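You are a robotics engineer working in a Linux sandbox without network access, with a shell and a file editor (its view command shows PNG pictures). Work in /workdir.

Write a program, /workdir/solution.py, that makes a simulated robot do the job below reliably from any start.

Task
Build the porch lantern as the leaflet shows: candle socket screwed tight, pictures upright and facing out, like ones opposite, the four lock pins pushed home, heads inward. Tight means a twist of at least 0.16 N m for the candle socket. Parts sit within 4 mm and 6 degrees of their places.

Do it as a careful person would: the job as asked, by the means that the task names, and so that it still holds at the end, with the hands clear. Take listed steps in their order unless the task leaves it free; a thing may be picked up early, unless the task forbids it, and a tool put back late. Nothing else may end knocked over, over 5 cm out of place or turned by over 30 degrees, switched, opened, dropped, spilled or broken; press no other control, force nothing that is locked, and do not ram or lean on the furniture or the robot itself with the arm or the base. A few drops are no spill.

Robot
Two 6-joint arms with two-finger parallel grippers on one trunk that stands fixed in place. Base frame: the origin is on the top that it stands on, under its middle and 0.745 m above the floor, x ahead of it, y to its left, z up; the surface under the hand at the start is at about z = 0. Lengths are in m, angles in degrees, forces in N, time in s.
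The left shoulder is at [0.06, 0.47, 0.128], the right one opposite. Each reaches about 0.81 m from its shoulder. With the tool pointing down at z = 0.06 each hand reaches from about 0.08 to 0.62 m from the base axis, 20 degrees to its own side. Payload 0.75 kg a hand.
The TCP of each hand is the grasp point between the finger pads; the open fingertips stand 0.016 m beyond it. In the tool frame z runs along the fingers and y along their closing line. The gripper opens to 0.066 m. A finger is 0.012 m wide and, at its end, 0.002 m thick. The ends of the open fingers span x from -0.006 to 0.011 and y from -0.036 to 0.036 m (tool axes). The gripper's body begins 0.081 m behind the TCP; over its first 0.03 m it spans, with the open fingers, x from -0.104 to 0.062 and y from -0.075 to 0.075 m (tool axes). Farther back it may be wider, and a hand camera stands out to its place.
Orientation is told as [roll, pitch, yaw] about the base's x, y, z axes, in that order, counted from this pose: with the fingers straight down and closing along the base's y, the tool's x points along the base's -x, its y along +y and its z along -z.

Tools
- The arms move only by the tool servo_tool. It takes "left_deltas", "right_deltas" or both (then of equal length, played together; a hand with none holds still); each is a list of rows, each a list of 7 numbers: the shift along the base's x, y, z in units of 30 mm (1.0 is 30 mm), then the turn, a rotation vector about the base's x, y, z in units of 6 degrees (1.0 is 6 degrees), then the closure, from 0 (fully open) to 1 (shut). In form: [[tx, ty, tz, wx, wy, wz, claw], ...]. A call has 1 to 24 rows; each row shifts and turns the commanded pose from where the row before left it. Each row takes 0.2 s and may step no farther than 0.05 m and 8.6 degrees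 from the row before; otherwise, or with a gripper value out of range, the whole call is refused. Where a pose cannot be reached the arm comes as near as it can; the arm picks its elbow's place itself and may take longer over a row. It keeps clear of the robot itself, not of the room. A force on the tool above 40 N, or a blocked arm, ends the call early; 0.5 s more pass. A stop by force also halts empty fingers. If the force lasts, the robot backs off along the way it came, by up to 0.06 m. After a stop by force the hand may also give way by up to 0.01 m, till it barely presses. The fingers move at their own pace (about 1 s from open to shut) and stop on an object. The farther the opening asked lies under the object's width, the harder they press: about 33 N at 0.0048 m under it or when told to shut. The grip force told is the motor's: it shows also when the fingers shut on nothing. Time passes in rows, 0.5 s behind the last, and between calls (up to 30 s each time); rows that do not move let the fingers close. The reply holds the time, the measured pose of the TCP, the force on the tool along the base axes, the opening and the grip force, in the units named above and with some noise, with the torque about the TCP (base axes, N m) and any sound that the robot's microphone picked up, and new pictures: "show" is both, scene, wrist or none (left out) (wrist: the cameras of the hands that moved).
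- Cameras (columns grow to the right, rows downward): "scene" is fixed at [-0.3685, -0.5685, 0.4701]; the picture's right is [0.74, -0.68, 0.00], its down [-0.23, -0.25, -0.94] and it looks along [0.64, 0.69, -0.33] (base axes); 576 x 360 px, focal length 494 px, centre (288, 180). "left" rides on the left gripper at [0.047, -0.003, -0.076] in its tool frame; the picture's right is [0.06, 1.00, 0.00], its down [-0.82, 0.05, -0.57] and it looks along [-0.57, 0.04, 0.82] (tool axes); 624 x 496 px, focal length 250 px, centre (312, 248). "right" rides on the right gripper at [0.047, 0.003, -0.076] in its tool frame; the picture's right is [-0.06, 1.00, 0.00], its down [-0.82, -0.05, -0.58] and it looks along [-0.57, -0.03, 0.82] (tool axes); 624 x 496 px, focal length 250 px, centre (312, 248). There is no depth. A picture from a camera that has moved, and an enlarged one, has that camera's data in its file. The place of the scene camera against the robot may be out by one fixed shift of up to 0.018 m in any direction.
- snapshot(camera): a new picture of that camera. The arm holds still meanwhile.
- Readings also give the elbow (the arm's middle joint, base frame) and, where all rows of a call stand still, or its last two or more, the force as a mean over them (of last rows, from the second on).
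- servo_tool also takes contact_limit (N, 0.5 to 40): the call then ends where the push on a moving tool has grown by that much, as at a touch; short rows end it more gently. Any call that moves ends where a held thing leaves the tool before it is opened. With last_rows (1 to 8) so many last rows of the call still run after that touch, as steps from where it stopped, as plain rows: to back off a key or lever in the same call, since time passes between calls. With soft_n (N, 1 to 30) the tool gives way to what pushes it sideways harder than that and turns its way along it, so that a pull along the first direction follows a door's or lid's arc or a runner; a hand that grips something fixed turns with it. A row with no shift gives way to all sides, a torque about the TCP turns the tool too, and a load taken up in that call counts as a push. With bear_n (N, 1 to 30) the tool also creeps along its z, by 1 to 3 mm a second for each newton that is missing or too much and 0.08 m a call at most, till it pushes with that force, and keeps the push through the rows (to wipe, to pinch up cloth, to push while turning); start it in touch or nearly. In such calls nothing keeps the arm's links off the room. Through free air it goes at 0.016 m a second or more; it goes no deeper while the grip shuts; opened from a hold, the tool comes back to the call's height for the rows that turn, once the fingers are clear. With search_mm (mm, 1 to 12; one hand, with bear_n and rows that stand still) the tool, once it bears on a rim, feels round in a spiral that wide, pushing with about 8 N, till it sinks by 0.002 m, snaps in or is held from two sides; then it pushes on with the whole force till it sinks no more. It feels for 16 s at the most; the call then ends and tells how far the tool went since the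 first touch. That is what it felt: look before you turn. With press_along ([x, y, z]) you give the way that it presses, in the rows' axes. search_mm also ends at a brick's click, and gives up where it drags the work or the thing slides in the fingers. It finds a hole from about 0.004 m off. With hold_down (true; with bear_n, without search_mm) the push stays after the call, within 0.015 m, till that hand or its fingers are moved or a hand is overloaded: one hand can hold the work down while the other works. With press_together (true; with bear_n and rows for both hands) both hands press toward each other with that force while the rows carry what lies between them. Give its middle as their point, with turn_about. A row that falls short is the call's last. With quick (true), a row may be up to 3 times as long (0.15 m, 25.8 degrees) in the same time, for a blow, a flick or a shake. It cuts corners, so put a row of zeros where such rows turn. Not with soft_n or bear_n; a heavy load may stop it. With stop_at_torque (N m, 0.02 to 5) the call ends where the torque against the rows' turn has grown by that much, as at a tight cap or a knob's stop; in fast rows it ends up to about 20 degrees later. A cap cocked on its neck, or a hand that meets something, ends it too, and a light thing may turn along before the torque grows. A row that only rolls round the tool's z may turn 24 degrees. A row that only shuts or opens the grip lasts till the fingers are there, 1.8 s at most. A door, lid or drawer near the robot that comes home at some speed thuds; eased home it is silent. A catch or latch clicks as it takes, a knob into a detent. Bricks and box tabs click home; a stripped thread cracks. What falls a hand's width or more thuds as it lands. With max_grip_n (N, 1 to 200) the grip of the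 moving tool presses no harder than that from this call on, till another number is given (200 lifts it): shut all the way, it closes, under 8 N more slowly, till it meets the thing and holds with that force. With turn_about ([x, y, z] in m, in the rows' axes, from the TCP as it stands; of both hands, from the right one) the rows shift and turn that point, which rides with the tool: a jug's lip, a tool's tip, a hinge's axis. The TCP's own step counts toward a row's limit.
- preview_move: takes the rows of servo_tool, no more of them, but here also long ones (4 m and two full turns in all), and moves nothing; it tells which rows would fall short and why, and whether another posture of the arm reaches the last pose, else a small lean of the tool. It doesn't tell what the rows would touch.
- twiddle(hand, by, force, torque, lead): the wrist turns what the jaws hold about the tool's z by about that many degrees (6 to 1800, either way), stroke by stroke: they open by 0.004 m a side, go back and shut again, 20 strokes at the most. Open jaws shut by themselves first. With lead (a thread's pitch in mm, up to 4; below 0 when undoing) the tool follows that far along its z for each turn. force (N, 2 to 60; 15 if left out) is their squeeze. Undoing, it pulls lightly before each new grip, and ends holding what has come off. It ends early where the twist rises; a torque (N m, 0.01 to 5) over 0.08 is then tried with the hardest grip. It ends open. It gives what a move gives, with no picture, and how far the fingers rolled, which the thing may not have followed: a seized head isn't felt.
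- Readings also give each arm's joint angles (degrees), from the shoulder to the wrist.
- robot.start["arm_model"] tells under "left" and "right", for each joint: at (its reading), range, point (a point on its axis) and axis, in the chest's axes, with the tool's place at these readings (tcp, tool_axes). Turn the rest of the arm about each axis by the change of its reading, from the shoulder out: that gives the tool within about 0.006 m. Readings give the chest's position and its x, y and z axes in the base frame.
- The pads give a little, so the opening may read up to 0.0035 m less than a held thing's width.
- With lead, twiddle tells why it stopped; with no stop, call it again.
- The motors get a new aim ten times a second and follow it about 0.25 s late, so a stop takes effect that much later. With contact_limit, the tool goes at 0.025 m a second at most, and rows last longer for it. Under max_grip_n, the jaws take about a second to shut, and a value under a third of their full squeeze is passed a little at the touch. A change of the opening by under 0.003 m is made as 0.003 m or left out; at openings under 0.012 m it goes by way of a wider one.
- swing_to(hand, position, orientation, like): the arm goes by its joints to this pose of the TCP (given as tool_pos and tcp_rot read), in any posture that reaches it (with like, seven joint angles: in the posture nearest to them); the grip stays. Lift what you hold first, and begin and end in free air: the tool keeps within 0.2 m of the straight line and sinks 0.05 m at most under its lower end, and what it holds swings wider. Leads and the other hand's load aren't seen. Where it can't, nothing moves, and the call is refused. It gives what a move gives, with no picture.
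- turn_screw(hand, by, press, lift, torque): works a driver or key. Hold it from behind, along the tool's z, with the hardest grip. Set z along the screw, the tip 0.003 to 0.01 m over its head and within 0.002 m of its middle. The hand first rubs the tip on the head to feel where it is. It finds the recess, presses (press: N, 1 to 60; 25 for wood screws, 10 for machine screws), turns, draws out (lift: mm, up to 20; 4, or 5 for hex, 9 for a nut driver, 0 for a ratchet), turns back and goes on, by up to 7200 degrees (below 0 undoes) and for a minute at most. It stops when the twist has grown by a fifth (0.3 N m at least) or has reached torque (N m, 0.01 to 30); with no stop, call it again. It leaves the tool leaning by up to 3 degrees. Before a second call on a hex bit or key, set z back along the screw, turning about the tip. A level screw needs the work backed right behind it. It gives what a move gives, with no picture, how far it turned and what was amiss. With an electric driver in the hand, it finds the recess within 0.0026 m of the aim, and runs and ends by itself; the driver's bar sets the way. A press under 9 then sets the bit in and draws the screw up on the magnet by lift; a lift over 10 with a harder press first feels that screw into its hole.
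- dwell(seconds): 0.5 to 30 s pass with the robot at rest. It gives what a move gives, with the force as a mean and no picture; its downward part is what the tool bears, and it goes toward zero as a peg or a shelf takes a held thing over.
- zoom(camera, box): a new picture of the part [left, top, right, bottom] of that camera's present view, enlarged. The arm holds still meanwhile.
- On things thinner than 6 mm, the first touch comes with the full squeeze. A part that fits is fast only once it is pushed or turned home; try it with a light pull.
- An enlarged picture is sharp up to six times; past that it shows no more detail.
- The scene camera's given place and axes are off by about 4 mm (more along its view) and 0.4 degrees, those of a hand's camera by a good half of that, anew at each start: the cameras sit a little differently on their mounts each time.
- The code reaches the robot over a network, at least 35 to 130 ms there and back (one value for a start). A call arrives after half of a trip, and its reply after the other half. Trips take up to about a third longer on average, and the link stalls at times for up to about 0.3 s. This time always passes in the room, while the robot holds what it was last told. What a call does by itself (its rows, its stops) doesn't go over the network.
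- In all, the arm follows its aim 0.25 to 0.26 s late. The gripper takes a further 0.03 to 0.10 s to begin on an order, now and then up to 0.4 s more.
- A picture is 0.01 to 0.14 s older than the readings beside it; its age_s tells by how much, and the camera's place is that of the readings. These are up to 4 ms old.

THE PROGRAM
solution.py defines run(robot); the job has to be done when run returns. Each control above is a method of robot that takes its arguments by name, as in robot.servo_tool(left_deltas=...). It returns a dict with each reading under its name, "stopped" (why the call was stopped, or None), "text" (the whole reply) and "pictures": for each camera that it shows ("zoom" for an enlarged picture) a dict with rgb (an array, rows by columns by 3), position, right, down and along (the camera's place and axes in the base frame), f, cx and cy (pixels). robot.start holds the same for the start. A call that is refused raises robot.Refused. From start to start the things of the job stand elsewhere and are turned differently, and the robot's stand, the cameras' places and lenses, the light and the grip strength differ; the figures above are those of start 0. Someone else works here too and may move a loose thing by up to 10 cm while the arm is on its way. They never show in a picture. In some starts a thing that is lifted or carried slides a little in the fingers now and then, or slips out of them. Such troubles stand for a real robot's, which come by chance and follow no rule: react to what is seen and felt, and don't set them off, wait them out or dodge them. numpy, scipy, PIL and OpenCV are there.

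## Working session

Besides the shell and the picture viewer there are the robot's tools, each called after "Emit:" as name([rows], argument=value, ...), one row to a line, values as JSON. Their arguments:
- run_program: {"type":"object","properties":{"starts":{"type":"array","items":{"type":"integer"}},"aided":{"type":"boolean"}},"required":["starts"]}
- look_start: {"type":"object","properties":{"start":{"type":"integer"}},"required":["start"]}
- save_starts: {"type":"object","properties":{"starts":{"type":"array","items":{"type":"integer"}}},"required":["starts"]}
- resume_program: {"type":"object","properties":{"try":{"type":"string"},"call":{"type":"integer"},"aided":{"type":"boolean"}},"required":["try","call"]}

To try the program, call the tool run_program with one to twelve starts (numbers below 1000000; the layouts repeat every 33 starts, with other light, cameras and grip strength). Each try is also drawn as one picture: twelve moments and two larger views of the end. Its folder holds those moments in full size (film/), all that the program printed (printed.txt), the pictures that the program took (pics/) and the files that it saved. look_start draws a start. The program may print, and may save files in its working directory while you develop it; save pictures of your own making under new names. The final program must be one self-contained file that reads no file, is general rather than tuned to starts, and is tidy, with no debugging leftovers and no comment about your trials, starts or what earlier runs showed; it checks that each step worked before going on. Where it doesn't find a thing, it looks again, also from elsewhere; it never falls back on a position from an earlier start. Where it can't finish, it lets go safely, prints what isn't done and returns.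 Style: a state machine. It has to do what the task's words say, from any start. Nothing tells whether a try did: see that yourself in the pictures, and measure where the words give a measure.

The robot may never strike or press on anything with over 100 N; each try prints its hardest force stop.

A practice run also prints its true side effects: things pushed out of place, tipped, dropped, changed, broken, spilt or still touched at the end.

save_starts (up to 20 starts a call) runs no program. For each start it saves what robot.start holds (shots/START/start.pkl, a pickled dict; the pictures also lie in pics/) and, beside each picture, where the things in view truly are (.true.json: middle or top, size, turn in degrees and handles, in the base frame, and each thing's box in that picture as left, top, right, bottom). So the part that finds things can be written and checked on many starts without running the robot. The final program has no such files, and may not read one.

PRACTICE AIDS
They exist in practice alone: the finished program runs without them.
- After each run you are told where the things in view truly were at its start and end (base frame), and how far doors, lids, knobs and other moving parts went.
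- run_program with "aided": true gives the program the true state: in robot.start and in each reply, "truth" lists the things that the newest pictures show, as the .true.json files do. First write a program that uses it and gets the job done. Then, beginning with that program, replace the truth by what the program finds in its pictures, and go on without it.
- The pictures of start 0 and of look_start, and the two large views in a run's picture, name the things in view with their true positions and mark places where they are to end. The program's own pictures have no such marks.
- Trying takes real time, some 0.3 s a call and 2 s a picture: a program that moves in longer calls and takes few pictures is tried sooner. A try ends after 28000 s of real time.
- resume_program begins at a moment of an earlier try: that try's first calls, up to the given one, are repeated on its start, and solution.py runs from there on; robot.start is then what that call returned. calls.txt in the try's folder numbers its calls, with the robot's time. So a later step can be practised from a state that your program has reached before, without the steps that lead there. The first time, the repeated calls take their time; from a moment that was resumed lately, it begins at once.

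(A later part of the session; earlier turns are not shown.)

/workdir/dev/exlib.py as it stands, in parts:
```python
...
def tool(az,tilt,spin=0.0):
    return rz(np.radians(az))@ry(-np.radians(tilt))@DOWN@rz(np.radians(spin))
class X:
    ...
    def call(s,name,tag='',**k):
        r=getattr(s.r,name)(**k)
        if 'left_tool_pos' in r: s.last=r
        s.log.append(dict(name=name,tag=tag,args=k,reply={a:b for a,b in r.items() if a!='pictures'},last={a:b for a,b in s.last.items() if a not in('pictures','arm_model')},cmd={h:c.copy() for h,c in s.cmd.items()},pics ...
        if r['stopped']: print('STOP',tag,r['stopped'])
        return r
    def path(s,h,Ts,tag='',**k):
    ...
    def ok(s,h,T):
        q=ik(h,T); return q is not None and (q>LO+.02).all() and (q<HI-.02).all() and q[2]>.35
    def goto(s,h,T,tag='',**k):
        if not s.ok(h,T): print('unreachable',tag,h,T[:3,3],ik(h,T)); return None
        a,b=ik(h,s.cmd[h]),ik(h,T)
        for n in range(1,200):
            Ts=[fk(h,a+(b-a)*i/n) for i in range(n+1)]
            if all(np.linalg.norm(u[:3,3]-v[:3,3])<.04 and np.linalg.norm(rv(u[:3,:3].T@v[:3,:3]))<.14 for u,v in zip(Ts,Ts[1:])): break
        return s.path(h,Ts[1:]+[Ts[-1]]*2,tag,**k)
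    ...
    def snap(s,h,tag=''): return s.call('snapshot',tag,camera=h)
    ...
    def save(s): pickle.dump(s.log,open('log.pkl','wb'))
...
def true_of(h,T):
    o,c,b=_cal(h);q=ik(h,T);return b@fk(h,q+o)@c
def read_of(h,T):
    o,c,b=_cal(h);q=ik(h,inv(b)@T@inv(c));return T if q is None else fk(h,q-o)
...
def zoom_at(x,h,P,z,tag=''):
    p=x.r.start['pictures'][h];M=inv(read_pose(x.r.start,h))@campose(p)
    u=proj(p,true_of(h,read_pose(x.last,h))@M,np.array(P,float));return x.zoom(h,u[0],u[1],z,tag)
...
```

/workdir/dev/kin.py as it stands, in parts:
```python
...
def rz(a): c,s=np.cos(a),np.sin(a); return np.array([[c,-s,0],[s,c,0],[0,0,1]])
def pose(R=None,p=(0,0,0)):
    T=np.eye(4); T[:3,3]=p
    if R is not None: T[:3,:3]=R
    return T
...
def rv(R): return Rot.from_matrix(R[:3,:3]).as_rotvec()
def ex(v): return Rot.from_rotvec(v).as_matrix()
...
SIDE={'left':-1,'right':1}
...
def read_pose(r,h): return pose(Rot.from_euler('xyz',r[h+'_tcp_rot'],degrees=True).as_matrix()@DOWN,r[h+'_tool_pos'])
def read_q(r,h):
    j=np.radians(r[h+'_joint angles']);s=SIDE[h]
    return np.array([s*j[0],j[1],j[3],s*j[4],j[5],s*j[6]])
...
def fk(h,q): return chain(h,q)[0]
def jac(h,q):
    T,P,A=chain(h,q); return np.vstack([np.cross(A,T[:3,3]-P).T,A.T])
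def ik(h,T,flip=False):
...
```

Emit:
run_program(starts=[0])

```text
start 0: the program ran to its end; ended at 290 s after 245 calls; force stops 0; side effects: none; picture: runs/008_start0/film.png
truly, at the start (base frame, m): lantern base middle [0.323, 0.031, 0.021], turned -172.0 degrees; battery candle middle [0.212, 0.184, 0.037], turned -67.0 degrees; grooved post middle [0.375, 0.288, 0.105], turned -97.0 degrees; grooved post middle [0.439, 0.279, 0.105], turned -7.0 degrees; lock pin middle [0.278, 0.213, 0.008], turned -67.0 degrees; grooved post middle [0.367, 0.223, 0.105], turned -97.0 degrees; lock pin middle [0.135, -0.042, 0.008], turned -109.0 degrees; grooved post middle [0.431, 0.215, 0.105], turned -7.0 degrees; lock pin middle [0.498, 0.079, 0.008], turned -117.0 degrees; maple panel middle [0.253, -0.234, 0.078], turned -73.0 degrees; pine panel middle [0.288, -0.223, 0.078], turned -73.0 degrees; maple panel middle [0.379, -0.196, 0.078], turned -73.0 degrees; pine panel middle [0.33, -0.211, 0.078], turned -73.0 degrees; lantern frame middle [0.376, 0.449, 0.022], turned 135.0 degrees; candle socket middle [0.563, -0.222, 0.015], turned 157.0 degrees; panel holder middle [0.313, -0.216, 0.013], turned -73.0 degrees
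truly, at the end (base frame, m): lantern base middle [0.323, 0.031, 0.021], turned -172.0 degrees; battery candle middle [0.212, 0.184, 0.037], turned -67.0 degrees; grooved post middle [0.375, 0.288, 0.105], turned -97.0 degrees; grooved post middle [0.439, 0.279, 0.105], turned -7.0 degrees; lock pin middle [0.278, 0.213, 0.008], turned -67.0 degrees; grooved post middle [0.367, 0.223, 0.105], turned -97.0 degrees; lock pin middle [0.135, -0.042, 0.008], turned -109.0 degrees; grooved post middle [0.431, 0.215, 0.105], turned -7.0 degrees; lock pin middle [0.498, 0.079, 0.008], turned -117.0 degrees; maple panel middle [0.253, -0.234, 0.078], turned -73.0 degrees; pine panel middle [0.288, -0.223, 0.078], turned -73.0 degrees; maple panel middle [0.379, -0.196, 0.078], turned -73.0 degrees; pine panel middle [0.33, -0.211, 0.078], turned -73.0 degrees; lantern frame middle [0.376, 0.449, 0.022], turned 135.0 degrees; candle socket middle [0.563, -0.222, 0.015], turned 157.0 degrees; panel holder middle [0.313, -0.216, 0.013], turned -73.0 degrees
```

```bash
cd /workdir; python3 -c "import matplotlib; print(matplotlib.__version__)"; cat > dev/fr.py <<'E'
import sys,pickle,glob; sys.path.insert(0,'dev')
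from kin import *
np.set_printoptions(precision=2,suppress=True,linewidth=220)
log=pickle.load(open(sorted(glob.glob('runs/*/log.pkl'))[-1],'rb'))
for h in SIDE:
    for j in range(6):
        L=[l for l in log if l['tag']==f'j{j}' and h+'_deltas' in l['args']]
        c=np.array([ik(h,l['cmd'][h]) for l in L]);q=np.array([ik(h,read_pose(l['reply'],h)) for l in L]);qr=np.array([read_q(l['reply'],h) for l in L])
        tau=np.array([jac(h,a).T@np.r_[l['reply'][h+'_mean force'],l['reply'][h+'_ft_torque']] for a,l in zip(q,L)])
        e=np.degrees(c-q)
        print(h,j,'e  ',e[:,j]);print('      tau',tau[:,j],'kp/deg',np.polyfit(e[:,j],tau[:,j],1)); 
        if j in(1,2): print('      er ',np.degrees(c-qr)[:,j])
E
python3 dev/fr.py
```

```text
left 0 e   [-0.35 -0.29 -0.38 -0.17 -0.18 -0.39 -0.39 -0.44 -0.5  -0.61 -0.54 -0.71 -0.66 -0.72 -0.66 -0.48 -0.4  -0.21 -0.17 -0.16]
      tau [-0.43 -0.28 -0.14 -0.1  -0.25 -0.01  0.14  0.16  0.17  0.21  0.25 -0.04  0.28  0.14  0.26  0.09 -0.32 -0.07  0.02 -0.14] kp/deg [-0.68 -0.29]
left 1 e   [-0.27 -0.06  0.14  0.36  0.5   0.32  0.1  -0.07 -0.27 -0.45 -0.62 -0.75 -0.87 -0.77 -0.95 -0.72 -0.51 -0.25 -0.1   0.14]
      tau [-0.54  0.14 -0.81 -0.07 -1.12 -0.04  0.64  0.01 -0.3   1.12  0.64  0.14  1.04  1.41  1.17  0.25  1.17  0.1   0.6  -0.78] kp/deg [-1.18 -0.06]
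      er  [-0.34 -0.14  0.06  0.26  0.46  0.26  0.06 -0.14 -0.34 -0.54 -0.74 -0.84 -1.04 -0.84 -1.04 -0.84 -0.54 -0.34 -0.14  0.06]
left 2 e   [ 0.05  0.28 -0.16  0.04  0.16  0.02 -0.31 -0.46 -0.54 -0.66 -0.45 -0.58 -0.57 -0.41 -0.33 -0.17 -0.02  0.19  0.27  0.38]
      tau [-0.22 -1.1  -2.59 -0.83 -0.78  0.61  2.89  1.58  3.32  2.67  3.52  2.54  3.3   3.29  3.33  0.65 -2.21  0.37 -1.05 -2.09] kp/deg [-5.29 -0.01]
      er  [ 0.19  0.29 -0.01  0.09  0.29  0.09 -0.11 -0.31 -0.41 -0.61 -0.31 -0.41 -0.41 -0.31 -0.31 -0.11  0.09  0.29  0.49  0.49]
left 3 e   [1.66 1.29 1.7  1.54 1.37 0.91 1.52 1.14 0.93 0.88 0.74 0.84 0.8  0.94 0.96 0.88 1.58 1.54 1.75 1.21]
      tau [-0.11 -0.02  0.01 -0.05 -0.02 -0.02  0.03  0.04  0.08  0.09  0.14  0.07  0.23  0.05  0.1   0.01  0.04 -0.09 -0.23 -0.03] kp/deg [-0.21  0.27]
left 4 e   [-0.11 -0.4   0.02 -0.47 -0.07 -0.46 -0.89 -0.61 -0.67 -1.11 -0.84 -0.7  -1.04 -0.61 -0.63 -0.11 -0.01  0.03 -0.27 -0.19]
      tau [ 0.32  0.92 -0.43  0.16 -0.97  0.03  1.18  0.57  0.63  1.5   0.05  0.42  1.16  0.6  -0.22 -0.97 -1.09 -0.36 -0.35  0.67] kp/deg [-1.57 -0.53]
left 5 e   [-1.   -0.6  -0.46 -0.2  -0.79 -1.18 -1.05 -0.89 -1.29 -1.17 -1.   -0.85 -1.27 -1.21 -1.01 -0.6  -0.6  -0.7  -0.41 -0.53]
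      tau [-0.09 -0.06 -0.08 -0.09  0.    0.02  0.04 -0.03  0.    0.06 -0.04 -0.05  0.    0.07  0.05  0.05 -0.08 -0.04  0.05  0.05] kp/deg [-0.06 -0.06]
right 0 e   [ 0.45  0.33  0.46  0.44  0.62  0.39  0.18 -0.02 -0.22 -0.2  -0.32 -0.28 -0.38 -0.18 -0.21 -0.02  0.2   0.25  0.08  0.22]
      tau [-0.19  0.13 -0.04 -0.02 -0.09 -0.01  0.15 -0.08 -0.06  0.08  0.09  0.05  0.08  0.13  0.08  0.05 -0.17 -0.18 -0.2  -0.13] kp/deg [-0.18  0.  ]
right 1 e   [1.58 1.51 1.25 1.44 1.63 1.43 1.22 1.02 0.79 0.6  0.67 0.48 0.67 0.55 0.55 0.8  1.   1.17 1.38 1.5 ]
      tau [-0.22 -0.14  0.54  0.11 -0.34  0.03  0.34  0.58  0.54  0.83  0.42  0.75  0.33  0.75  0.77  0.57  0.02 -0.24 -0.31 -0.87] kp/deg [-0.97  1.25]
      er  [1.54 1.44 1.14 1.34 1.54 1.34 1.14 0.94 0.74 0.54 0.54 0.34 0.64 0.54 0.54 0.74 0.94 1.14 1.34 1.44]
right 2 e   [-0.17 -0.18 -0.01  0.02 -0.09 -0.24 -0.44 -0.68 -0.82 -0.64 -0.63 -0.54 -0.73 -0.5  -0.42 -0.21 -0.04 -0.05  0.12  0.15]
      tau [-0.02 -1.71  0.06 -1.53 -1.86 -0.7   1.32  0.95  1.96  2.3   2.14  2.44  2.57  2.7   2.37  0.79 -1.91 -2.33 -1.48 -1.6 ] kp/deg [-5.18 -1.26]
      er  [-0.04 -0.04  0.06  0.16  0.06 -0.24 -0.44 -0.54 -0.74 -0.54 -0.54 -0.54 -0.64 -0.44 -0.34 -0.14  0.06  0.06  0.26  0.26]
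right 3 e   [ 0.49  0.24  0.08  0.49  0.38 -0.02  0.04 -0.07  0.09  0.06  0.16 -0.24 -0.29 -0.3  -0.38  0.02  0.47  0.2   0.65  0.2 ]
      tau [-0.2  -0.01  0.06 -0.18 -0.12 -0.05  0.15  0.1   0.08  0.13  0.04  0.15  0.17  0.06  0.19  0.09 -0.13  0.07 -0.1   0.05] kp/deg [-0.34  0.07]
right 4 e   [-0.19  0.03 -0.28  0.14 -0.42 -0.24 -0.64 -0.58 -0.45 -0.87 -0.67 -0.82 -0.57 -1.01 -0.81 -0.51 -0.42  0.   -0.22  0.13]
      tau [-0.22 -0.3   0.09 -0.84  0.18  0.05  0.17  0.1  -0.76  0.12  0.08  0.85  0.02  0.67 -0.38 -0.15 -0.36 -0.87  0.43 -0.43] kp/deg [-0.85 -0.43]
right 5 e   [ 0.37  0.24  0.13  0.18  0.28 -0.06 -0.27 -0.46 -0.13 -0.43 -0.83 -0.23  0.04 -0.41 -0.01  0.16  0.56  0.03  0.3   0.04]
      tau [-0.03  0.05  0.05 -0.06 -0.05 -0.06  0.05  0.06  0.04  0.09  0.09  0.04 -0.05  0.03 -0.06 -0.07 -0.07  0.01 -0.07  0.08] kp/deg [-0.12  0.  ]Traceback (most recent call last):
  File "<string>", line 1, in <module>
    import matplotlib; print(matplotlib.__version__)
    ^^^^^^^^^^^^^^^^^
ModuleNotFoundError: No module named 'matplotlib'
```

```bash
cd /workdir; cat > dev/fr.py <<'E'
import sys,pickle,glob; sys.path.insert(0,'dev')
from kin import *
np.set_printoptions(precision=2,suppress=True,linewidth=220)
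log=pickle.load(open(sorted(glob.glob('runs/*/log.pkl'))[-1],'rb'))
for h,js in(('left',(5,0)),('right',(5,))):
    for j in js:
        L=[l for l in log if l['tag']==f'j{j}' and h+'_deltas' in l['args']]
        for l in L[:14]:
            r=l['reply'];T=read_pose(r,h);q=ik(h,T)
            print(h[0],j,((T[:3,3]-l['cmd'][h][:3,3])*1e3).round(1),r[h+'_joint angles'],(jac(h,q).T@np.r_[r[h+'_mean force'],r[h+'_ft_torque']]),r[h+'_mean force'],r[h+'_wrist_force'])
E
python3 dev/fr.py
```

```text
l 5 [-0.3  0.6 -0.7] [63.9, 2.1, 0.0, 90.4, -1.4, 58.0, 3.7] [ 0.14  0.61  1.91 -0.07  0.94 -0.09] [-2.09, 4.63, -3.02] [-1.0, 3.1, -2.0]
l 5 [-0.3  0.6 -0.7] [63.9, 2.1, 0.0, 90.4, -1.4, 58.0, 3.7] [ 0.19  0.33  1.41 -0.03  0.72 -0.06] [-1.55, 3.87, -2.13] [-2.2, 3.2, -2.3]
l 5 [-0.1  0.8 -0.7] [63.9, 2.1, 0.0, 90.3, -1.5, 58.0, 3.5] [ 0.25  0.05  0.43 -0.03  0.08 -0.08] [-0.25, 1.59, -1.13] [0.0, 1.7, -2.0]
l 5 [ 0.1  1.3 -0.8] [63.9, 2.1, 0.0, 90.3, -1.6, 58.0, 3.2] [ 0.39  0.14  0.44  0.02  0.05 -0.09] [0.11, 1.51, -1.27] [-0.8, 1.7, -0.3]
l 5 [ 0.   1.3 -0.8] [63.9, 2.1, 0.0, 90.3, -1.6, 58.1, 2.3] [0.08 0.06 0.37 0.1  0.04 0.  ] [-0.5, 1.18, -1.05] [-0.4, 1.2, -1.3]
l 5 [ 0.   1.2 -0.8] [63.9, 2.1, 0.0, 90.3, -1.6, 58.1, 2.3] [ 0.08 -0.13  0.52  0.06  0.39  0.02] [-0.87, 2.1, -0.34] [-0.9, 1.8, -0.5]
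l 5 [ 0.5  1.5 -0.8] [64.0, 2.1, 0.0, 90.3, -1.8, 58.1, 3.0] [0.15 0.23 0.82 0.12 0.47 0.04] [-0.7, 2.11, -1.05] [-1.3, 2.5, -1.0]
l 5 [-0.1  1.  -0.8] [64.0, 2.1, 0.0, 90.3, -1.5, 58.0, 3.4] [ 0.04 -0.33 -0.33 -0.06 -0.15 -0.03] [0.18, -0.1, 0.61] [0.3, 1.2, -0.5]
l 5 [-0.1  1.  -0.8] [64.0, 2.1, 0.0, 90.3, -1.5, 58.0, 3.4] [ 0.04 -0.09  0.1  -0.05  0.07  0.  ] [-0.12, 0.67, -0.08] [-0.5, 0.1, -0.4]
l 5 [-0.5  0.4 -0.8] [64.0, 2.1, 0.0, 90.3, -1.3, 58.0, 4.0] [-0.15 -0.54 -0.98  0.05 -0.27  0.06] [0.64, -1.94, 2.3] [0.6, -2.3, 3.0]
l 5 [-0.1  0.6 -0.8] [64.0, 2.1, 0.0, 90.3, -1.5, 58.0, 4.5] [ 0.15 -0.13  0.08 -0.06  0.11 -0.04] [0.01, 0.78, 0.1] [-0.3, 1.5, 0.0]
l 5 [ 0.3  0.6 -1. ] [64.0, 2.1, 0.0, 90.4, -1.7, 58.0, 5.0] [ 0.03 -0.32 -1.1  -0.08 -0.64 -0.05] [1.37, -2.61, 1.39] [2.2, -2.1, 1.1]
l 5 [ 0.4  0.7 -1.1] [64.0, 2.1, 0.0, 90.4, -1.7, 58.0, 5.1] [ 0.08 -0.52 -1.04 -0.02 -0.52  0.  ] [1.21, -1.77, 1.63] [0.9, -0.9, 1.7]
l 5 [ 0.1  0.5 -1.2] [64.0, 2.1, 0.0, 90.4, -1.6, 57.9, 5.6] [-0.06 -1.01 -2.24  0.11 -0.99  0.07] [2.2, -4.58, 3.95] [2.3, -4.2, 3.5]
l 0 [-0.5 -0.8 -6.4] [63.8, 2.9, 0.0, 90.2, -1.4, 58.3, 4.0] [-0.43 -0.11 -3.46 -0.02 -2.31  0.07] [4.66, -11.17, 3.19] [4.3, -10.6, 3.3]
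l 0 [-1.1 -1.1 -6.2] [63.7, 2.9, 0.0, 90.2, -1.3, 58.3, 4.0] [-0.28  0.7  -1.35  0.01 -1.26  0.05] [2.57, -6.42, -0.08] [2.0, -6.0, -0.8]
l 0 [-0.9 -1.1 -6.1] [63.4, 2.9, 0.0, 90.2, -1.1, 58.3, 3.8] [-0.14  0.98 -0.27  0.05 -0.64  0.05] [1.5, -3.54, -1.44] [1.8, -4.8, -0.8]
l 0 [-0.7 -1.9 -5.7] [63.4, 2.8, 0.0, 90.2, -1.5, 58.0, 4.2] [-0.1   0.11 -2.54 -0.07 -1.62 -0.03] [4.17, -8.62, 2.56] [4.6, -7.9, 2.4]
l 0 [-0.9 -1.8 -5.5] [63.2, 2.8, 0.0, 90.2, -1.5, 58.0, 4.2] [-0.25 -0.12 -2.97  0.04 -1.92  0.07] [4.33, -9.41, 2.97] [5.2, -9.8, 1.8]
l 0 [ 0.6 -1.  -5.5] [63.2, 2.8, 0.0, 90.2, -1.5, 58.0, 4.2] [-0.01 -0.03 -2.64  0.   -1.74  0.02] [4.38, -8.31, 2.5] [4.5, -8.0, 2.5]
l 0 [ 1.  -0.7 -5.5] [63.4, 2.8, 0.0, 90.3, -1.7, 58.0, 4.6] [ 0.14  0.21 -2.45  0.02 -1.69 -0.02] [4.6, -8.27, 2.02] [4.7, -9.7, 1.7]
l 0 [ 1.4 -0.3 -5.4] [63.5, 2.7, 0.0, 90.3, -1.7, 58.0, 4.4] [ 0.16  0.54 -1.47  0.09 -1.38  0.02] [3.43, -5.84, -0.06] [3.1, -6.4, 0.0]
l 0 [ 1.7  0.3 -5.5] [63.7, 2.7, 0.0, 90.3, -1.7, 58.0, 4.4] [ 0.17 -0.11 -2.67  0.05 -1.79 -0.03] [4.48, -8.1, 2.46] [3.9, -7.6, 2.6]
l 0 [ 2.3  0.7 -5.4] [63.8, 2.7, 0.0, 90.3, -1.7, 58.0, 4.3] [ 0.21 -0.05 -2.6   0.07 -1.76 -0.04] [4.48, -8.01, 2.33] [4.3, -7.8, 1.7]
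l 0 [ 1.7  0.5 -5.4] [64.1, 2.7, 0.0, 90.4, -1.8, 58.0, 4.4] [ 0.25  0.71 -1.03  0.   -1.17 -0.05] [3.03, -4.84, -0.76] [2.4, -4.5, -0.7]
l 0 [ 2.   0.7 -5.4] [64.1, 2.6, 0.0, 90.4, -1.4, 58.0, 4.2] [-0.04  0.28 -2.16  0.08 -1.52  0.02] [3.69, -7.77, 1.68] [3.2, -7.0, 2.3]
l 0 [ 1.7  0.6 -5.4] [64.3, 2.6, 0.0, 90.4, -1.4, 58.0, 4.2] [ 0.28  0.04 -2.01  0.02 -1.43 -0.07] [3.71, -6.32, 1.56] [3.1, -6.1, 1.2]
l 0 [ 2.3  1.1 -5.2] [64.4, 2.6, 0.0, 90.4, -1.4, 58.0, 4.1] [ 0.14  0.42 -1.61  0.05 -1.46 -0.02] [3.27, -6.06, 0.13] [2.0, -5.6, -0.5]
r 5 [-1.6 -0.3  4.2] [9.3, -13.5, 0.0, 125.7, 0.2, 57.2, 59.3] [ 0.21 -0.03  0.34  0.   -0.   -0.03] [-1.3, 0.47, -0.75] [-1.1, -0.7, -0.8]
r 5 [-1.5 -0.7  4.2] [9.3, -13.5, 0.0, 125.7, 0.1, 57.2, 59.8] [-0.15  0.14  0.89  0.03  0.45  0.05] [-2.33, -0.78, -0.59] [-1.7, -1.4, -0.2]
r 5 [-1.4 -1.2  4.2] [9.3, -13.5, 0.0, 125.7, 0.0, 57.2, 60.3] [-0.13 -0.01  0.74  0.08  0.38  0.05] [-2.38, -0.72, -0.3] [-2.1, -0.7, 0.4]
r 5 [-2.5 -1.3  3.5] [9.3, -13.4, 0.0, 125.6, 0.0, 57.6, 60.7] [ 0.14  0.57  2.57 -0.08  1.1  -0.06] [-6.41, -0.72, -2.66] [-5.8, 0.2, -3.3]
r 5 [-2.4 -1.3  3.6] [9.3, -13.4, 0.0, 125.6, 0.0, 57.6, 61.0] [ 0.06  0.19  0.54 -0.08  0.4  -0.05] [-1.12, -0.07, -0.04] [-0.5, 0.1, 0.7]
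r 5 [-2.5 -1.1  3.5] [9.3, -13.4, 0.0, 125.6, 0.1, 57.6, 61.0] [ 0.13  0.04 -1.1  -0.09 -0.56 -0.06] [3.6, 0.9, 0.44] [3.2, 1.4, 0.2]
r 5 [-2.9 -1.2  3.5] [9.3, -13.4, 0.0, 125.6, 0.1, 57.7, 60.7] [-0.1   0.19  0.29  0.02 -0.18  0.05] [-0.26, -0.2, -1.58] [-0.9, -0.1, -1.1]
r 5 [-2.3 -1.1  3.3] [9.3, -13.4, 0.0, 125.7, 0.1, 57.4, 60.6] [-0.1  -0.23 -2.34  0.07 -1.16  0.06] [6.78, 0.96, 1.44] [7.4, 1.3, 0.7]
r 5 [-3.5 -1.1  3.5] [9.3, -13.4, 0.0, 125.7, 0.1, 57.8, 59.8] [ 0.04  0.39  0.55  0.03 -0.1   0.04] [-0.47, 0.22, -2.16] [-0.4, -0.6, -3.0]
r 5 [-3.1 -1.1  3.6] [9.3, -13.4, 0.0, 125.7, 0.0, 57.7, 59.7] [-0.28  0.44 -0.27  0.03 -0.17  0.09] [2.44, -0.32, -0.59] [3.2, -0.7, 0.1]
r 5 [-3.1 -1.1  3.7] [9.3, -13.5, 0.0, 125.7, 0.0, 57.7, 59.6] [-0.23  0.28 -0.52  0.04 -0.29  0.09] [2.7, -0.11, -0.24] [2.4, 0.2, -0.6]
r 5 [-2.6 -0.9  3.7] [9.4, -13.5, 0.0, 125.7, 0.0, 57.5, 58.6] [-0.09 -0.24 -1.47  0.02 -1.06  0.04] [4.01, 0.47, -0.16] [1.0, 0.5, -2.3]
r 5 [-2.8 -0.3  3.7] [9.4, -13.5, 0.0, 125.7, 0.3, 57.5, 58.0] [ 0.12  0.12 -0.74 -0.05 -0.42 -0.05] [2.73, 0.75, 0.01] [3.7, 1.0, 0.3]
r 5 [-2.8 -1.4  3.6] [9.4, -13.5, 0.0, 125.7, -0.2, 57.5, 58.0] [-0.33  0.04 -0.37 -0.08 -0.2   0.03] [1.47, -0.83, 0.07] [1.5, -0.9, 0.3]
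```

```bash
cd /workdir; cat > dev/e3.py <<'E'
def run(robot):
    x=X(robot)
    x.goto('right',pose(tool(0,30),[.3,-.45,.3]))
    h='left';T=pose(tool(-60,30),[.27,.05,.24])
    x.goto(h,T)
    def sh(d): U=T.copy();U[:3,3]+=np.array(d)/1e3;return U
    for i in range(8): x.path(h,[T]*3,'zero')
    for i in range(12): x.path(h,[sh([0,0,.01*(-1)**i])],'tiny1')
    for i in range(12): x.path(h,[sh([0,0,.01*(-1)**k]) for k in range(8)]+[T]*2,'tiny8')
    for i in range(12): x.path(h,[sh([0,0,.3*(-1)**k]) for k in range(8)]+[T]*2,'small8')
    for i in range(12): x.path(h,[sh([0,0,k]) for k in(10,10,8,6,4,2,0,0)],'down10')
    for i in range(12): x.path(h,[sh([0,0,k]) for k in(10,10,8,6,4,3,2,1.5,1,.6,.3,.1,0,0)],'down10slow')
    for i in range(12): x.path(h,[sh([0,0,k]) for k in(10,10,0,0)],'down10fast')
    for i in range(12): x.path(h,[sh([0,0,k]) for k in(10,10,8,6,4,2,0,0)],'downlimit',contact_limit=30)
    q0=ik(h,T)
    for i in range(12): x.path(h,[fk(h,q0+np.radians([.5,1,.8,.5,.8,.5])*(-.75)**k*1.5) for k in range(10)]+[T]*2,'degauss')
    for i in range(8): x.call('dwell','dwell',seconds=2)
    for i in range(8): x.path('right',[x.cmd['right']@pose(None,[0,0,.002*(-1)**i])],'other')
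    x.save()
E
cat dev/kin.py dev/exlib.py dev/e3.py > solution.py
```

```text
(no output)
```

Emit:
run_program(starts=[0])

```text
start 0: the program ran to its end; ended at 258 s after 122 calls; force stops 0; side effects: none; picture: runs/009_start0/film.png
truly, at the start (base frame, m): lantern base middle [0.323, 0.031, 0.021], turned -172.0 degrees; battery candle middle [0.212, 0.184, 0.037], turned -67.0 degrees; grooved post middle [0.375, 0.288, 0.105], turned -97.0 degrees; grooved post middle [0.439, 0.279, 0.105], turned -7.0 degrees; lock pin middle [0.278, 0.213, 0.008], turned -67.0 degrees; grooved post middle [0.367, 0.223, 0.105], turned -97.0 degrees; lock pin middle [0.135, -0.042, 0.008], turned -109.0 degrees; grooved post middle [0.431, 0.215, 0.105], turned -7.0 degrees; lock pin middle [0.498, 0.079, 0.008], turned -117.0 degrees; maple panel middle [0.253, -0.234, 0.078], turned -73.0 degrees; pine panel middle [0.288, -0.223, 0.078], turned -73.0 degrees; maple panel middle [0.379, -0.196, 0.078], turned -73.0 degrees; pine panel middle [0.33, -0.211, 0.078], turned -73.0 degrees; lantern frame middle [0.376, 0.449, 0.022], turned 135.0 degrees; candle socket middle [0.563, -0.222, 0.015], turned 157.0 degrees; panel holder middle [0.313, -0.216, 0.013], turned -73.0 degrees
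truly, at the end (base frame, m): lantern base middle [0.323, 0.031, 0.021], turned -172.0 degrees; battery candle middle [0.212, 0.184, 0.037], turned -67.0 degrees; grooved post middle [0.375, 0.288, 0.105], turned -97.0 degrees; grooved post middle [0.439, 0.279, 0.105], turned -7.0 degrees; lock pin middle [0.278, 0.213, 0.008], turned -67.0 degrees; grooved post middle [0.367, 0.223, 0.105], turned -97.0 degrees; lock pin middle [0.135, -0.042, 0.008], turned -109.0 degrees; grooved post middle [0.431, 0.215, 0.105], turned -7.0 degrees; lock pin middle [0.498, 0.079, 0.008], turned -117.0 degrees; maple panel middle [0.253, -0.234, 0.078], turned -73.0 degrees; pine panel middle [0.288, -0.223, 0.078], turned -73.0 degrees; maple panel middle [0.379, -0.196, 0.078], turned -73.0 degrees; pine panel middle [0.33, -0.211, 0.078], turned -73.0 degrees; lantern frame middle [0.376, 0.449, 0.022], turned 135.0 degrees; candle socket middle [0.563, -0.222, 0.015], turned 157.0 degrees; post holder middle [0.403, 0.251, 0.016], turned -97.0 degrees
```

```bash
cd /workdir; cat > dev/fr.py <<'E'
import sys,pickle,glob; sys.path.insert(0,'dev')
from kin import *
np.set_printoptions(precision=2,suppress=True,linewidth=220)
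log=pickle.load(open(sorted(glob.glob('runs/*/log.pkl'))[-1],'rb'))
h='left'
for tag in dict.fromkeys(l['tag'] for l in log):
    L=[l for l in log if l['tag']==tag]
    T=[read_pose(l['reply'],h) for l in L];P=np.array([t[:3,3]-l['cmd'][h][:3,3] for t,l in zip(T,L)])*1e3
    Q=np.degrees([read_q(l['reply'],h)-ik(h,l['cmd'][h]) for l in L])
    print(tag.ljust(11),P.mean(0),P.std(0),'q',Q.mean(0),Q.std(0),round(L[-1]['reply']['time']-L[-2]['reply']['time'],1))
    if tag in('zero','down10'): print(P.T.round(1))
E
python3 dev/fr.py
```

```text
            [ 0.4 -0.1 -2.7] [0.2 0.1 3. ] q [ 0.25  0.59 -0.5  -0.57  0.58  0.49] [0.21 0.35 0.09 0.61 0.37 0.47] 2.7
zero        [ 0.36  0.21 -5.59] [0.1  0.19 0.11] q [ 0.46  0.86 -0.43 -1.18  0.85  0.96] [0.   0.07 0.05 0.   0.   0.  ] 1.1
[[ 0.5  0.5  0.4  0.3  0.3  0.2  0.4  0.3]
 [-0.1  0.   0.1  0.2  0.3  0.3  0.4  0.5]
 [-5.7 -5.7 -5.7 -5.6 -5.6 -5.5 -5.5 -5.4]]
tiny1       [ 0.03  0.71 -5.05] [0.23 0.15 0.24] q [ 0.46  0.69 -0.29 -1.18  0.79  0.96] [0.   0.05 0.   0.   0.05 0.  ] 0.7
tiny8       [-0.51  1.14 -3.58] [0.09 0.21 0.57] q [ 0.46  0.43 -0.19 -1.18  0.75  0.96] [0.   0.08 0.   0.   0.   0.  ] 2.6
small8      [-0.35  0.72 -2.  ] [0.1  0.25 0.24] q [ 0.39  0.34 -0.27 -1.18  0.68  1.05] [0.04 0.   0.04 0.   0.04 0.03] 2.6
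down10      [-0.27  0.36  0.61] [0.17 0.19 0.86] q [ 0.36  0.29 -0.66 -1.18  0.87  1.05] [0.   0.05 0.15 0.   0.16 0.09] 2.1
[[-0.3 -0.3 -0.3 -0.5 -0.5 -0.3  0.  -0.4  0.  -0.1 -0.1 -0.4]
 [ 0.5  0.3  0.5  0.5  0.4  0.3 -0.2  0.5  0.3  0.5  0.3  0.4]
 [ 0.4 -0.2 -0.9  0.1  0.4  1.9  1.5  0.5  1.9  1.4  0.6 -0.3]]
down10slow  [-0.23  0.22  0.98] [0.13 0.19 0.64] q [ 0.37  0.26 -0.69 -1.18  0.89  1.08] [0.03 0.04 0.09 0.   0.08 0.04] 3.3
down10fast  [-0.21  0.69  0.95] [0.16 0.37 0.81] q [ 0.44  0.24 -0.65 -1.18  0.92  1.14] [0.04 0.   0.13 0.   0.18 0.11] 1.4
downlimit   [-0.08  0.15  1.73] [0.21 0.24 0.74] q [ 0.44  0.24 -0.79 -1.18  0.94  1.1 ] [0.04 0.   0.12 0.   0.1  0.09] 2.3
degauss     [-0.78  0.53 -5.73] [1.08 0.68 0.85] q [ 0.34  0.55  0.06 -1.09  0.41  0.9 ] [0.12 0.16 0.21 0.14 0.11 0.18] 3.0
dwell       [-2.21  0.74 -3.75] [0.09 0.09 0.82] q [ 0.15  0.34 -0.05 -0.89  0.7   0.56] [0.03 0.07 0.05 0.03 0.05 0.  ] 2.6
other       [-2.    0.92 -2.39] [0.05 0.04 0.16] q [ 0.16  0.24 -0.13 -0.88  0.75  0.56] [0.   0.   0.05 0.   0.   0.  ] 0.8
```

```bash
cd /workdir; cat > dev/e3.py <<'E'
def run(robot):
    x=X(robot)
    x.goto('right',pose(tool(0,30),[.3,-.45,.3]))
    h='left';T=pose(tool(-60,30),[.27,.05,.24])
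    x.goto(h,T);x.call('dwell','dwell',seconds=30);x.call('dwell','dwell',seconds=30)
    for a in(.01,.1,.4,2):
        for i in range(8): x.path(h,[T@pose(rz(np.radians(a*(i%2==0))))]*3,f'spin{a}')
    x.call('dwell','dwell',seconds=30)
    for a in(.1,.5,3):
        for i in range(8): x.path(h,[pose(None,[a/1e3*(i%2==0),0,0])@T]*3,f'x{a}')
    x.save()
E
cat dev/kin.py dev/exlib.py dev/e3.py > solution.py
```

```text
(no output)
```

Emit:
run_program(starts=[0])

```text
start 0: the program ran to its end; ended at 162 s after 61 calls; force stops 0; side effects: none; picture: runs/010_start0/film.png
truly, at the start (base frame, m): lantern base middle [0.323, 0.031, 0.021], turned -172.0 degrees; battery candle middle [0.212, 0.184, 0.037], turned -67.0 degrees; grooved post middle [0.375, 0.288, 0.105], turned -97.0 degrees; grooved post middle [0.439, 0.279, 0.105], turned -7.0 degrees; lock pin middle [0.278, 0.213, 0.008], turned -67.0 degrees; grooved post middle [0.367, 0.223, 0.105], turned -97.0 degrees; lock pin middle [0.135, -0.042, 0.008], turned -109.0 degrees; grooved post middle [0.431, 0.215, 0.105], turned -7.0 degrees; lock pin middle [0.498, 0.079, 0.008], turned -117.0 degrees; maple panel middle [0.253, -0.234, 0.078], turned -73.0 degrees; pine panel middle [0.288, -0.223, 0.078], turned -73.0 degrees; maple panel middle [0.379, -0.196, 0.078], turned -73.0 degrees; pine panel middle [0.33, -0.211, 0.078], turned -73.0 degrees; lantern frame middle [0.376, 0.449, 0.022], turned 135.0 degrees; candle socket middle [0.563, -0.222, 0.015], turned 157.0 degrees; panel holder middle [0.313, -0.216, 0.013], turned -73.0 degrees
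truly, at the end (base frame, m): lantern base middle [0.323, 0.031, 0.021], turned -172.0 degrees; battery candle middle [0.212, 0.184, 0.037], turned -67.0 degrees; grooved post middle [0.375, 0.288, 0.105], turned -97.0 degrees; grooved post middle [0.439, 0.279, 0.105], turned -7.0 degrees; lock pin middle [0.278, 0.213, 0.008], turned -67.0 degrees; grooved post middle [0.367, 0.223, 0.105], turned -97.0 degrees; lock pin middle [0.135, -0.042, 0.008], turned -109.0 degrees; grooved post middle [0.431, 0.215, 0.105], turned -7.0 degrees; lock pin middle [0.498, 0.079, 0.008], turned -117.0 degrees; maple panel middle [0.253, -0.234, 0.078], turned -73.0 degrees; pine panel middle [0.288, -0.223, 0.078], turned -73.0 degrees; maple panel middle [0.379, -0.196, 0.078], turned -73.0 degrees; pine panel middle [0.33, -0.211, 0.078], turned -73.0 degrees; lantern frame middle [0.376, 0.449, 0.022], turned 135.0 degrees; candle socket middle [0.563, -0.222, 0.015], turned 157.0 degrees; post holder middle [0.403, 0.251, 0.016], turned -97.0 degrees
```

```bash
cd /workdir; cat > dev/fr.py <<'E'
import sys,pickle,glob; sys.path.insert(0,'dev')
from kin import *
np.set_printoptions(precision=2,suppress=True,linewidth=220)
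log=pickle.load(open(sorted(glob.glob('runs/*/log.pkl'))[-1],'rb'))
h='left'
for l in log[2:]:
    r=l['reply'];T=read_pose(r,h);q=ik(h,T)
    print(l['tag'],((T[:3,3]-l['cmd'][h][:3,3])*1e3).round(1),np.degrees(read_q(r,h)-ik(h,l['cmd'][h])).round(1),(jac(h,q).T@np.r_[r[h+'_mean force'],r[h+'_ft_torque']])[:5].round(1))
E
python3 dev/fr.py
```

```text
dwell [-0.5  1.  -3.7] [ 0.4  0.4 -0.2 -1.   0.7  0.8] [ 0.   0.3 -1.6 -0.  -1.2]
dwell [-0.6  1.2 -2.1] [ 0.4  0.2 -0.1 -1.   0.6  0.8] [ 0.   0.3 -0.4  0.  -0.4]
spin0.01 [-0.6  1.2 -2.1] [ 0.4  0.2 -0.1 -1.   0.6  0.8] [-0.  -0.3 -0.6  0.  -0.1]
spin0.01 [-0.6  1.2 -2.1] [ 0.4  0.2 -0.1 -1.   0.6  0.8] [-0.1 -0.3 -0.6 -0.1 -0.2]
spin0.01 [-0.6  1.2 -2.1] [ 0.4  0.2 -0.1 -1.   0.6  0.8] [-0.2 -0.1 -0.4 -0.  -0.1]
spin0.01 [-0.6  1.2 -2.1] [ 0.4  0.2 -0.1 -1.   0.6  0.8] [-0.   0.1  0.2 -0.1  0.2]
spin0.01 [-0.6  1.2 -2.1] [ 0.4  0.2 -0.1 -1.   0.6  0.8] [0.1 0.  0.1 0.  0.2]
spin0.01 [-0.6  1.2 -2. ] [ 0.4  0.2 -0.1 -1.   0.6  0.8] [-0.1 -0.1  0.1 -0.1  0.2]
spin0.01 [-0.6  1.1 -2. ] [ 0.4  0.2 -0.1 -1.   0.6  0.8] [ 0.  -0.2 -0.1 -0.   0.1]
spin0.01 [-0.6  1.1 -2. ] [ 0.4  0.2 -0.1 -1.   0.6  0.8] [0.1 0.1 0.2 0.  0.2]
spin0.1 [-0.6  1.1 -2. ] [ 0.4  0.2 -0.1 -1.   0.6  0.7] [-0.  -0.1 -0.2  0.  -0. ]
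spin0.1 [-0.6  1.1 -2. ] [ 0.4  0.2 -0.1 -1.   0.6  0.8] [ 0.1 -0.1 -0.3  0.1 -0.1]
spin0.1 [-0.5  1.1 -2. ] [ 0.4  0.2 -0.1 -1.   0.6  0.7] [-0.   0.  -0.1 -0.  -0. ]
spin0.1 [-0.5  1.1 -2. ] [ 0.4  0.2 -0.1 -1.   0.6  0.8] [-0.2 -0.  -0.2 -0.1 -0. ]
spin0.1 [-0.5  1.1 -2. ] [ 0.4  0.2 -0.1 -1.   0.6  0.7] [-0.1  0.  -0.   0.   0. ]
spin0.1 [-0.5  1.1 -2. ] [ 0.4  0.2 -0.1 -1.   0.6  0.8] [ 0.  0. -0. -0.  0.]
spin0.1 [-0.5  1.1 -2. ] [ 0.4  0.2 -0.1 -1.   0.6  0.7] [-0.1 -0.  -0.1 -0.  -0. ]
spin0.1 [-0.5  1.1 -2. ] [ 0.4  0.2 -0.1 -1.   0.5  0.8] [ 0.  -0.4 -1.4  0.  -0.7]
spin0.4 [-1.5  0.7 -2.1] [ 0.4  0.2 -0.1 -1.3  0.6  1.1] [-0.2  0.1 -0.6  0.  -0.6]
spin0.4 [-1.4  0.8 -2.1] [ 0.4  0.2 -0.1 -1.3  0.6  1.2] [-0.1  0.4  0.7 -0.1  0.2]
spin0.4 [-1.  1. -2.] [ 0.4  0.2 -0.1 -1.1  0.5  1.2] [ 0.  -0.3 -0.2  0.1 -0.2]
spin0.4 [-0.7  1.1 -1.9] [ 0.4  0.2 -0.1 -1.   0.6  1.1] [0.3 0.5 1.2 0.  0.5]
spin0.4 [-0.7  1.1 -1.8] [ 0.4  0.2 -0.1 -1.   0.6  0.7] [ 0.3  0.5  1.1 -0.   0.4]
spin0.4 [-0.7  1.1 -1.7] [ 0.4  0.2 -0.2 -1.   0.6  1.1] [ 0.2  0.4  1.1 -0.   0.4]
spin0.4 [-0.7  1.1 -1.7] [ 0.4  0.2 -0.2 -1.   0.6  0.7] [-0.   0.3  0.9 -0.1  0.3]
spin0.4 [-0.7  1.1 -1.7] [ 0.4  0.2 -0.2 -1.   0.6  1.1] [ 0.1  0.3  0.1 -0.  -0.2]
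spin2 [-0.1  1.3 -1.7] [ 0.4  0.2 -0.2 -0.8  0.6  0.4] [ 0.3  0.4  0.1  0.  -0.2]
spin2 [-1.   0.9 -1.8] [ 0.4  0.2 -0.2 -1.2  0.6  1.5] [-0.2 -0.1 -1.   0.  -0.5]
spin2 [-1.1  0.9 -1.8] [ 0.4  0.2 -0.2 -1.3  0.6  0.8] [ 0.  -0.4 -0.7 -0.1 -0.5]
spin2 [-0.3  1.2 -1.6] [ 0.4  0.2 -0.2 -1.   0.6  1.1] [ 0.1 -0.   0.1  0.   0.1]
spin2 [-0.7  0.4 -1.5] [ 0.4  0.2 -0.1 -1.2  0.3  0.7] [-0.2 -0.5 -2.   0.  -1. ]
spin2 [-1.1  1.6 -2.2] [ 0.4  0.2 -0.1 -1.1  0.8  1.1] [ 0.1  0.9  2.3 -0.   1.2]
spin2 [-0.6  1.4 -2. ] [ 0.4  0.2 -0.1 -1.   0.6  0.7] [-0.2 -0.5 -0.8 -0.2 -0.2]
spin2 [-1.1  0.9 -2.8] [ 0.4  0.2  0.1 -1.2  0.3  1.2] [-0.1 -1.  -2.7 -0.  -1.3]
dwell [-1.   1.3 -2.7] [ 0.4  0.1  0.2 -1.2  0.2  1.2] [ 0.  -0.  -0.4  0.  -0.3]
x0.1 [-1.1  1.3 -2.7] [ 0.3  0.1  0.2 -1.2  0.2  1.1] [ 0.  -0.1 -0.1  0.  -0.1]
x0.1 [-1.   1.3 -2.7] [ 0.4  0.1  0.2 -1.2  0.2  1.1] [ 0.  -0.1  0.2 -0.   0.2]
x0.1 [-1.1  1.3 -2.6] [ 0.3  0.1  0.2 -1.2  0.2  1. ] [ 0.1  0.   0.2 -0.   0.2]
x0.1 [-1.   1.3 -2.6] [ 0.4  0.1  0.2 -1.2  0.2  1.1] [ 0.1 -0.   0.3  0.   0.2]
x0.1 [-1.1  1.2 -2.5] [ 0.3  0.1  0.2 -1.2  0.2  1. ] [0.1 0.6 1.2 0.  0.4]
x0.1 [-1.   1.2 -2.4] [ 0.4  0.1  0.2 -1.2  0.3  1.1] [0.2 0.8 1.6 0.  0.6]
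x0.1 [-1.1  1.1 -2.3] [ 0.3  0.1  0.1 -1.2  0.3  1. ] [0.2 0.6 1.3 0.  0.6]
x0.1 [-1.2  1.  -2.4] [ 0.4  0.1  0.1 -1.2  0.3  1.1] [0.2 0.6 1.3 0.  0.5]
x0.5 [-1.7  1.  -2.4] [ 0.3  0.1  0.2 -1.1  0.2  0.9] [ 0.1 -0.3 -0.1 -0.   0.2]
x0.5 [-1.2  0.9 -2.4] [ 0.4  0.1  0.1 -1.2  0.3  1. ] [ 0.1  0.1  0.4 -0.   0.2]
x0.5 [-1.7  0.9 -2.4] [ 0.3  0.1  0.2 -1.1  0.2  0.9] [-0.2 -0.4 -0.7 -0.1 -0.2]
x0.5 [-1.2  1.  -2.5] [ 0.4  0.1  0.1 -1.2  0.3  1. ] [ 0.  -0.4 -1.3 -0.  -0.7]
x0.5 [-1.7  1.  -2.4] [ 0.3  0.1  0.2 -1.1  0.2  0.9] [0.1 0.5 1.7 0.  0.9]
x0.5 [-1.2  0.9 -2.4] [ 0.4  0.1  0.1 -1.2  0.3  1. ] [-0.1  0.3  0.9 -0.   0.5]
x0.5 [-1.7  0.9 -2.3] [ 0.3  0.1  0.2 -1.1  0.2  0.9] [ 0.1  0.3  0.8 -0.   0.4]
x0.5 [-1.2  0.9 -2.3] [ 0.4  0.1  0.1 -1.2  0.3  1. ] [0.2 0.2 0.6 0.1 0.3]
x3 [-3.2  1.2 -2. ] [ 0.  -0.1  0.4 -1.   0.2  0.7] [-0.3  0.2  1.4 -0.   1. ]
x3 [-0.2  1.2 -2.1] [ 0.5  0.1  0.1 -1.3  0.3  1.1] [ 0.1 -0.6 -1.3  0.  -0.6]
x3 [-2.7  1.4 -2.1] [ 0.1 -0.1  0.4 -1.   0.2  0.9] [-0.1 -0.1  0.7  0.   0.6]
x3 [ 0.4  1.4 -2.3] [ 0.6  0.1  0.1 -1.4  0.2  1.2] [ 0.2 -0.1 -0.4  0.  -0.3]
x3 [-2.5  1.4 -2.3] [ 0.1 -0.1  0.4 -1.1  0.2  0.9] [-0.4  0.3  0.9 -0.1  0.5]
x3 [ 0.5  1.4 -2.3] [ 0.7  0.1  0.1 -1.4  0.3  1.3] [ 0.2 -0.  -0.4 -0.  -0.3]
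x3 [-2.3  1.5 -2.2] [ 0.2 -0.1  0.4 -1.1  0.2  1. ] [-0.1  0.4  1.   0.   0.5]
x3 [ 0.7  1.5 -2.2] [ 0.7  0.1  0.1 -1.4  0.3  1.3] [ 0.3 -0.1 -0.4  0.  -0.3]
```

```bash
cd /workdir
cat > dev/ex2.py <<'E'
PLAY=np.radians([.28,.6,.36,.33,.3,.28])
class Y(X):
    def __init__(s,robot):
        X.__init__(s,robot);s.play={h:np.zeros(6) for h in SIDE}
    def q(s,h): return ik(h,read_pose(s.last,h))
    def true(s,h): return true_of(h,read_pose(s.last,h))
    def follow(s,h,qs,tag='',still=1,**k):
        q0=s.q(h);p=s.play[h].copy();prev=q0;s.cmd[h]=fk(h,q0+p);Ts=[]
        for q in qs:
            d=q-prev;w=np.clip(np.abs(d)/np.radians(.12),0,1);p=p*(1-w)+w*PLAY*np.sign(d);prev=q;Ts.append(fk(h,q+p))
        r=s.path(h,Ts+Ts[-1:]*still,tag,**k);q1=s.q(h)
        moved=q1-(qs[-2] if len(qs)>3 else q0)
        s.play[h]=np.clip(qs[-1]+p-q1,-PLAY,PLAY) if not r['stopped'] else np.zeros(6)
        return r
    def to(s,h,T,tag='',**k):
        a,b=s.q(h),ik(h,read_of(h,T))
        assert s.ok(h,fk(h,b)),(tag,np.degrees(b))
        for n in range(1,200):
            qs=[a+(b-a)*i/n for i in range(n+1)];Ts=[fk(h,q) for q in qs]
            if all(np.linalg.norm(u[:3,3]-v[:3,3])<.033 and np.linalg.norm(rv(u[:3,:3].T@v[:3,:3]))<.11 for u,v in zip(Ts,Ts[1:])): break
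        return s.follow(h,qs[1:],tag,**k)
    def lin(s,h,T,step=.01,tag='',**k):
        c=s.true(h);d=T[:3,3]-c[:3,3];w=rv(T[:3,:3]@c[:3,:3].T)
        n=max(1,int(np.ceil(max(np.linalg.norm(d)/step,np.linalg.norm(w)/.1))))
        r=s.follow(h,[ik(h,read_of(h,pose(ex(w*i/n)@c[:3,:3],c[:3,3]+d*i/n))) for i in range(1,n+1)],tag,**k)
        e=s.true(h);print(tag,'err',((e[:3,3]-T[:3,3])*1e3).round(1),np.degrees(rv(e[:3,:3]@T[:3,:3].T)).round(2),r[h+'_wrist_force'],r[h+'_grip_width'],r[h+'_gripper_force'])
        return r
    def settle(s,h,T,n=4,tol=.0006):
        for i in range(n):
            if np.linalg.norm(s.true(h)[:3,3]-T[:3,3])<tol: break
            s.lin(h,T,tag='  settle')
    def width(s,h,w,**k):
        s.claw[h]=1-w/.066;s.cmd[h]=np.eye(4);r=s.path(h,[np.eye(4)]*3,'grip',**k);print('grip',r[h+'_grip_width'],r[h+'_gripper_force']);return r
def up(T,d): U=T.copy();U[2,3]+=d;return U
def back(T,d): return T@pose(None,[0,0,-d])
def look(x,h,P,az,t,d,z,tag,sp=0):
    R=tool(az,t,sp);x.to(h,pose(R,np.array(P)-R[:,2]*d),tag);zoom_at(x,h,P,z,tag)
E
cat > dev/e4.py <<'E'
def run(robot):
    x=Y(robot)
    try: go(x)
    finally: x.save()
def go(x):
    x.to('right',pose(tool(60,40),[.25,-.3,.3]))
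    G=pose(tool(-7,20),[.3672,.2232,.155])
    x.width('left',.042);x.to('left',back(G,.08));x.lin('left',back(G,.02),tag='pre');x.lin('left',G,tag='grasp');x.settle('left',G)
    x.snap('left','pregrasp');x.width('left',0);x.snap('left','grasped');x.lin('left',up(G,.05),tag='lift');x.snap('left','lifted')
    S=pose(tool(-45,20),[.29,.10,.27]);x.to('left',up(G,.08));x.to('left',S)
    look(x,'right',[.29,.1,.135],75,65,.07,4,'post foot');zoom_at(x,'right',[.29,.1,.2],1.2,'post')
    S=pose(tool(-100,20),[.29,.10,.27]);x.to('left',S);zoom_at(x,'right',[.29,.1,.135],4,'post foot')
    look(x,'right',[.29,.1,.295],80,80,.09,5,'post head')
    x.to('right',pose(tool(60,40),[.25,-.25,.3]))
    x.to('left',up(G,.08));x.lin('left',up(G,.03),tag='hover');x.settle('left',up(G,.026));x.lin('left',up(G,.001),.004,tag='down',contact_limit=15);x.width('left',.04);x.lin('left',back(G,.08),tag='back')
    x.to('left',pose(tool(-60,30),[.2,.2,.3]))
    P=pose(tool(107,20),[.2515,-.2345,.138])
    x.width('right',.03);x.to('right',back(P,.06));x.lin('right',P,tag='panel');x.settle('right',P);x.snap('right','pregrasp');x.width('right',0);x.snap('right','grasped')
    x.lin('right',up(P,.04),tag='lift');x.lin('right',up(P,.16),.02,tag='lift');x.to('right',pose(tool(20,20),[.27,-.1,.3]));x.snap('right','held')
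    look(x,'left',[.27,-.1,.24],-75,80,.13,1.5,'panel');zoom_at(x,'left',[.222,-.117,.175],5,'panel corner')
    x.to('right',pose(tool(90,20),[.27,-.1,.3]));zoom_at(x,'left',[.27,-.05,.175],5,'panel corner')
    x.to('right',pose(tool(180,10),[.27,-.1,.3]));zoom_at(x,'left',[.27,-.1,.24],1.5,'panel back')
E
cat dev/kin.py dev/exlib.py dev/ex2.py dev/e4.py > solution.py
```

```text
(no output)
```

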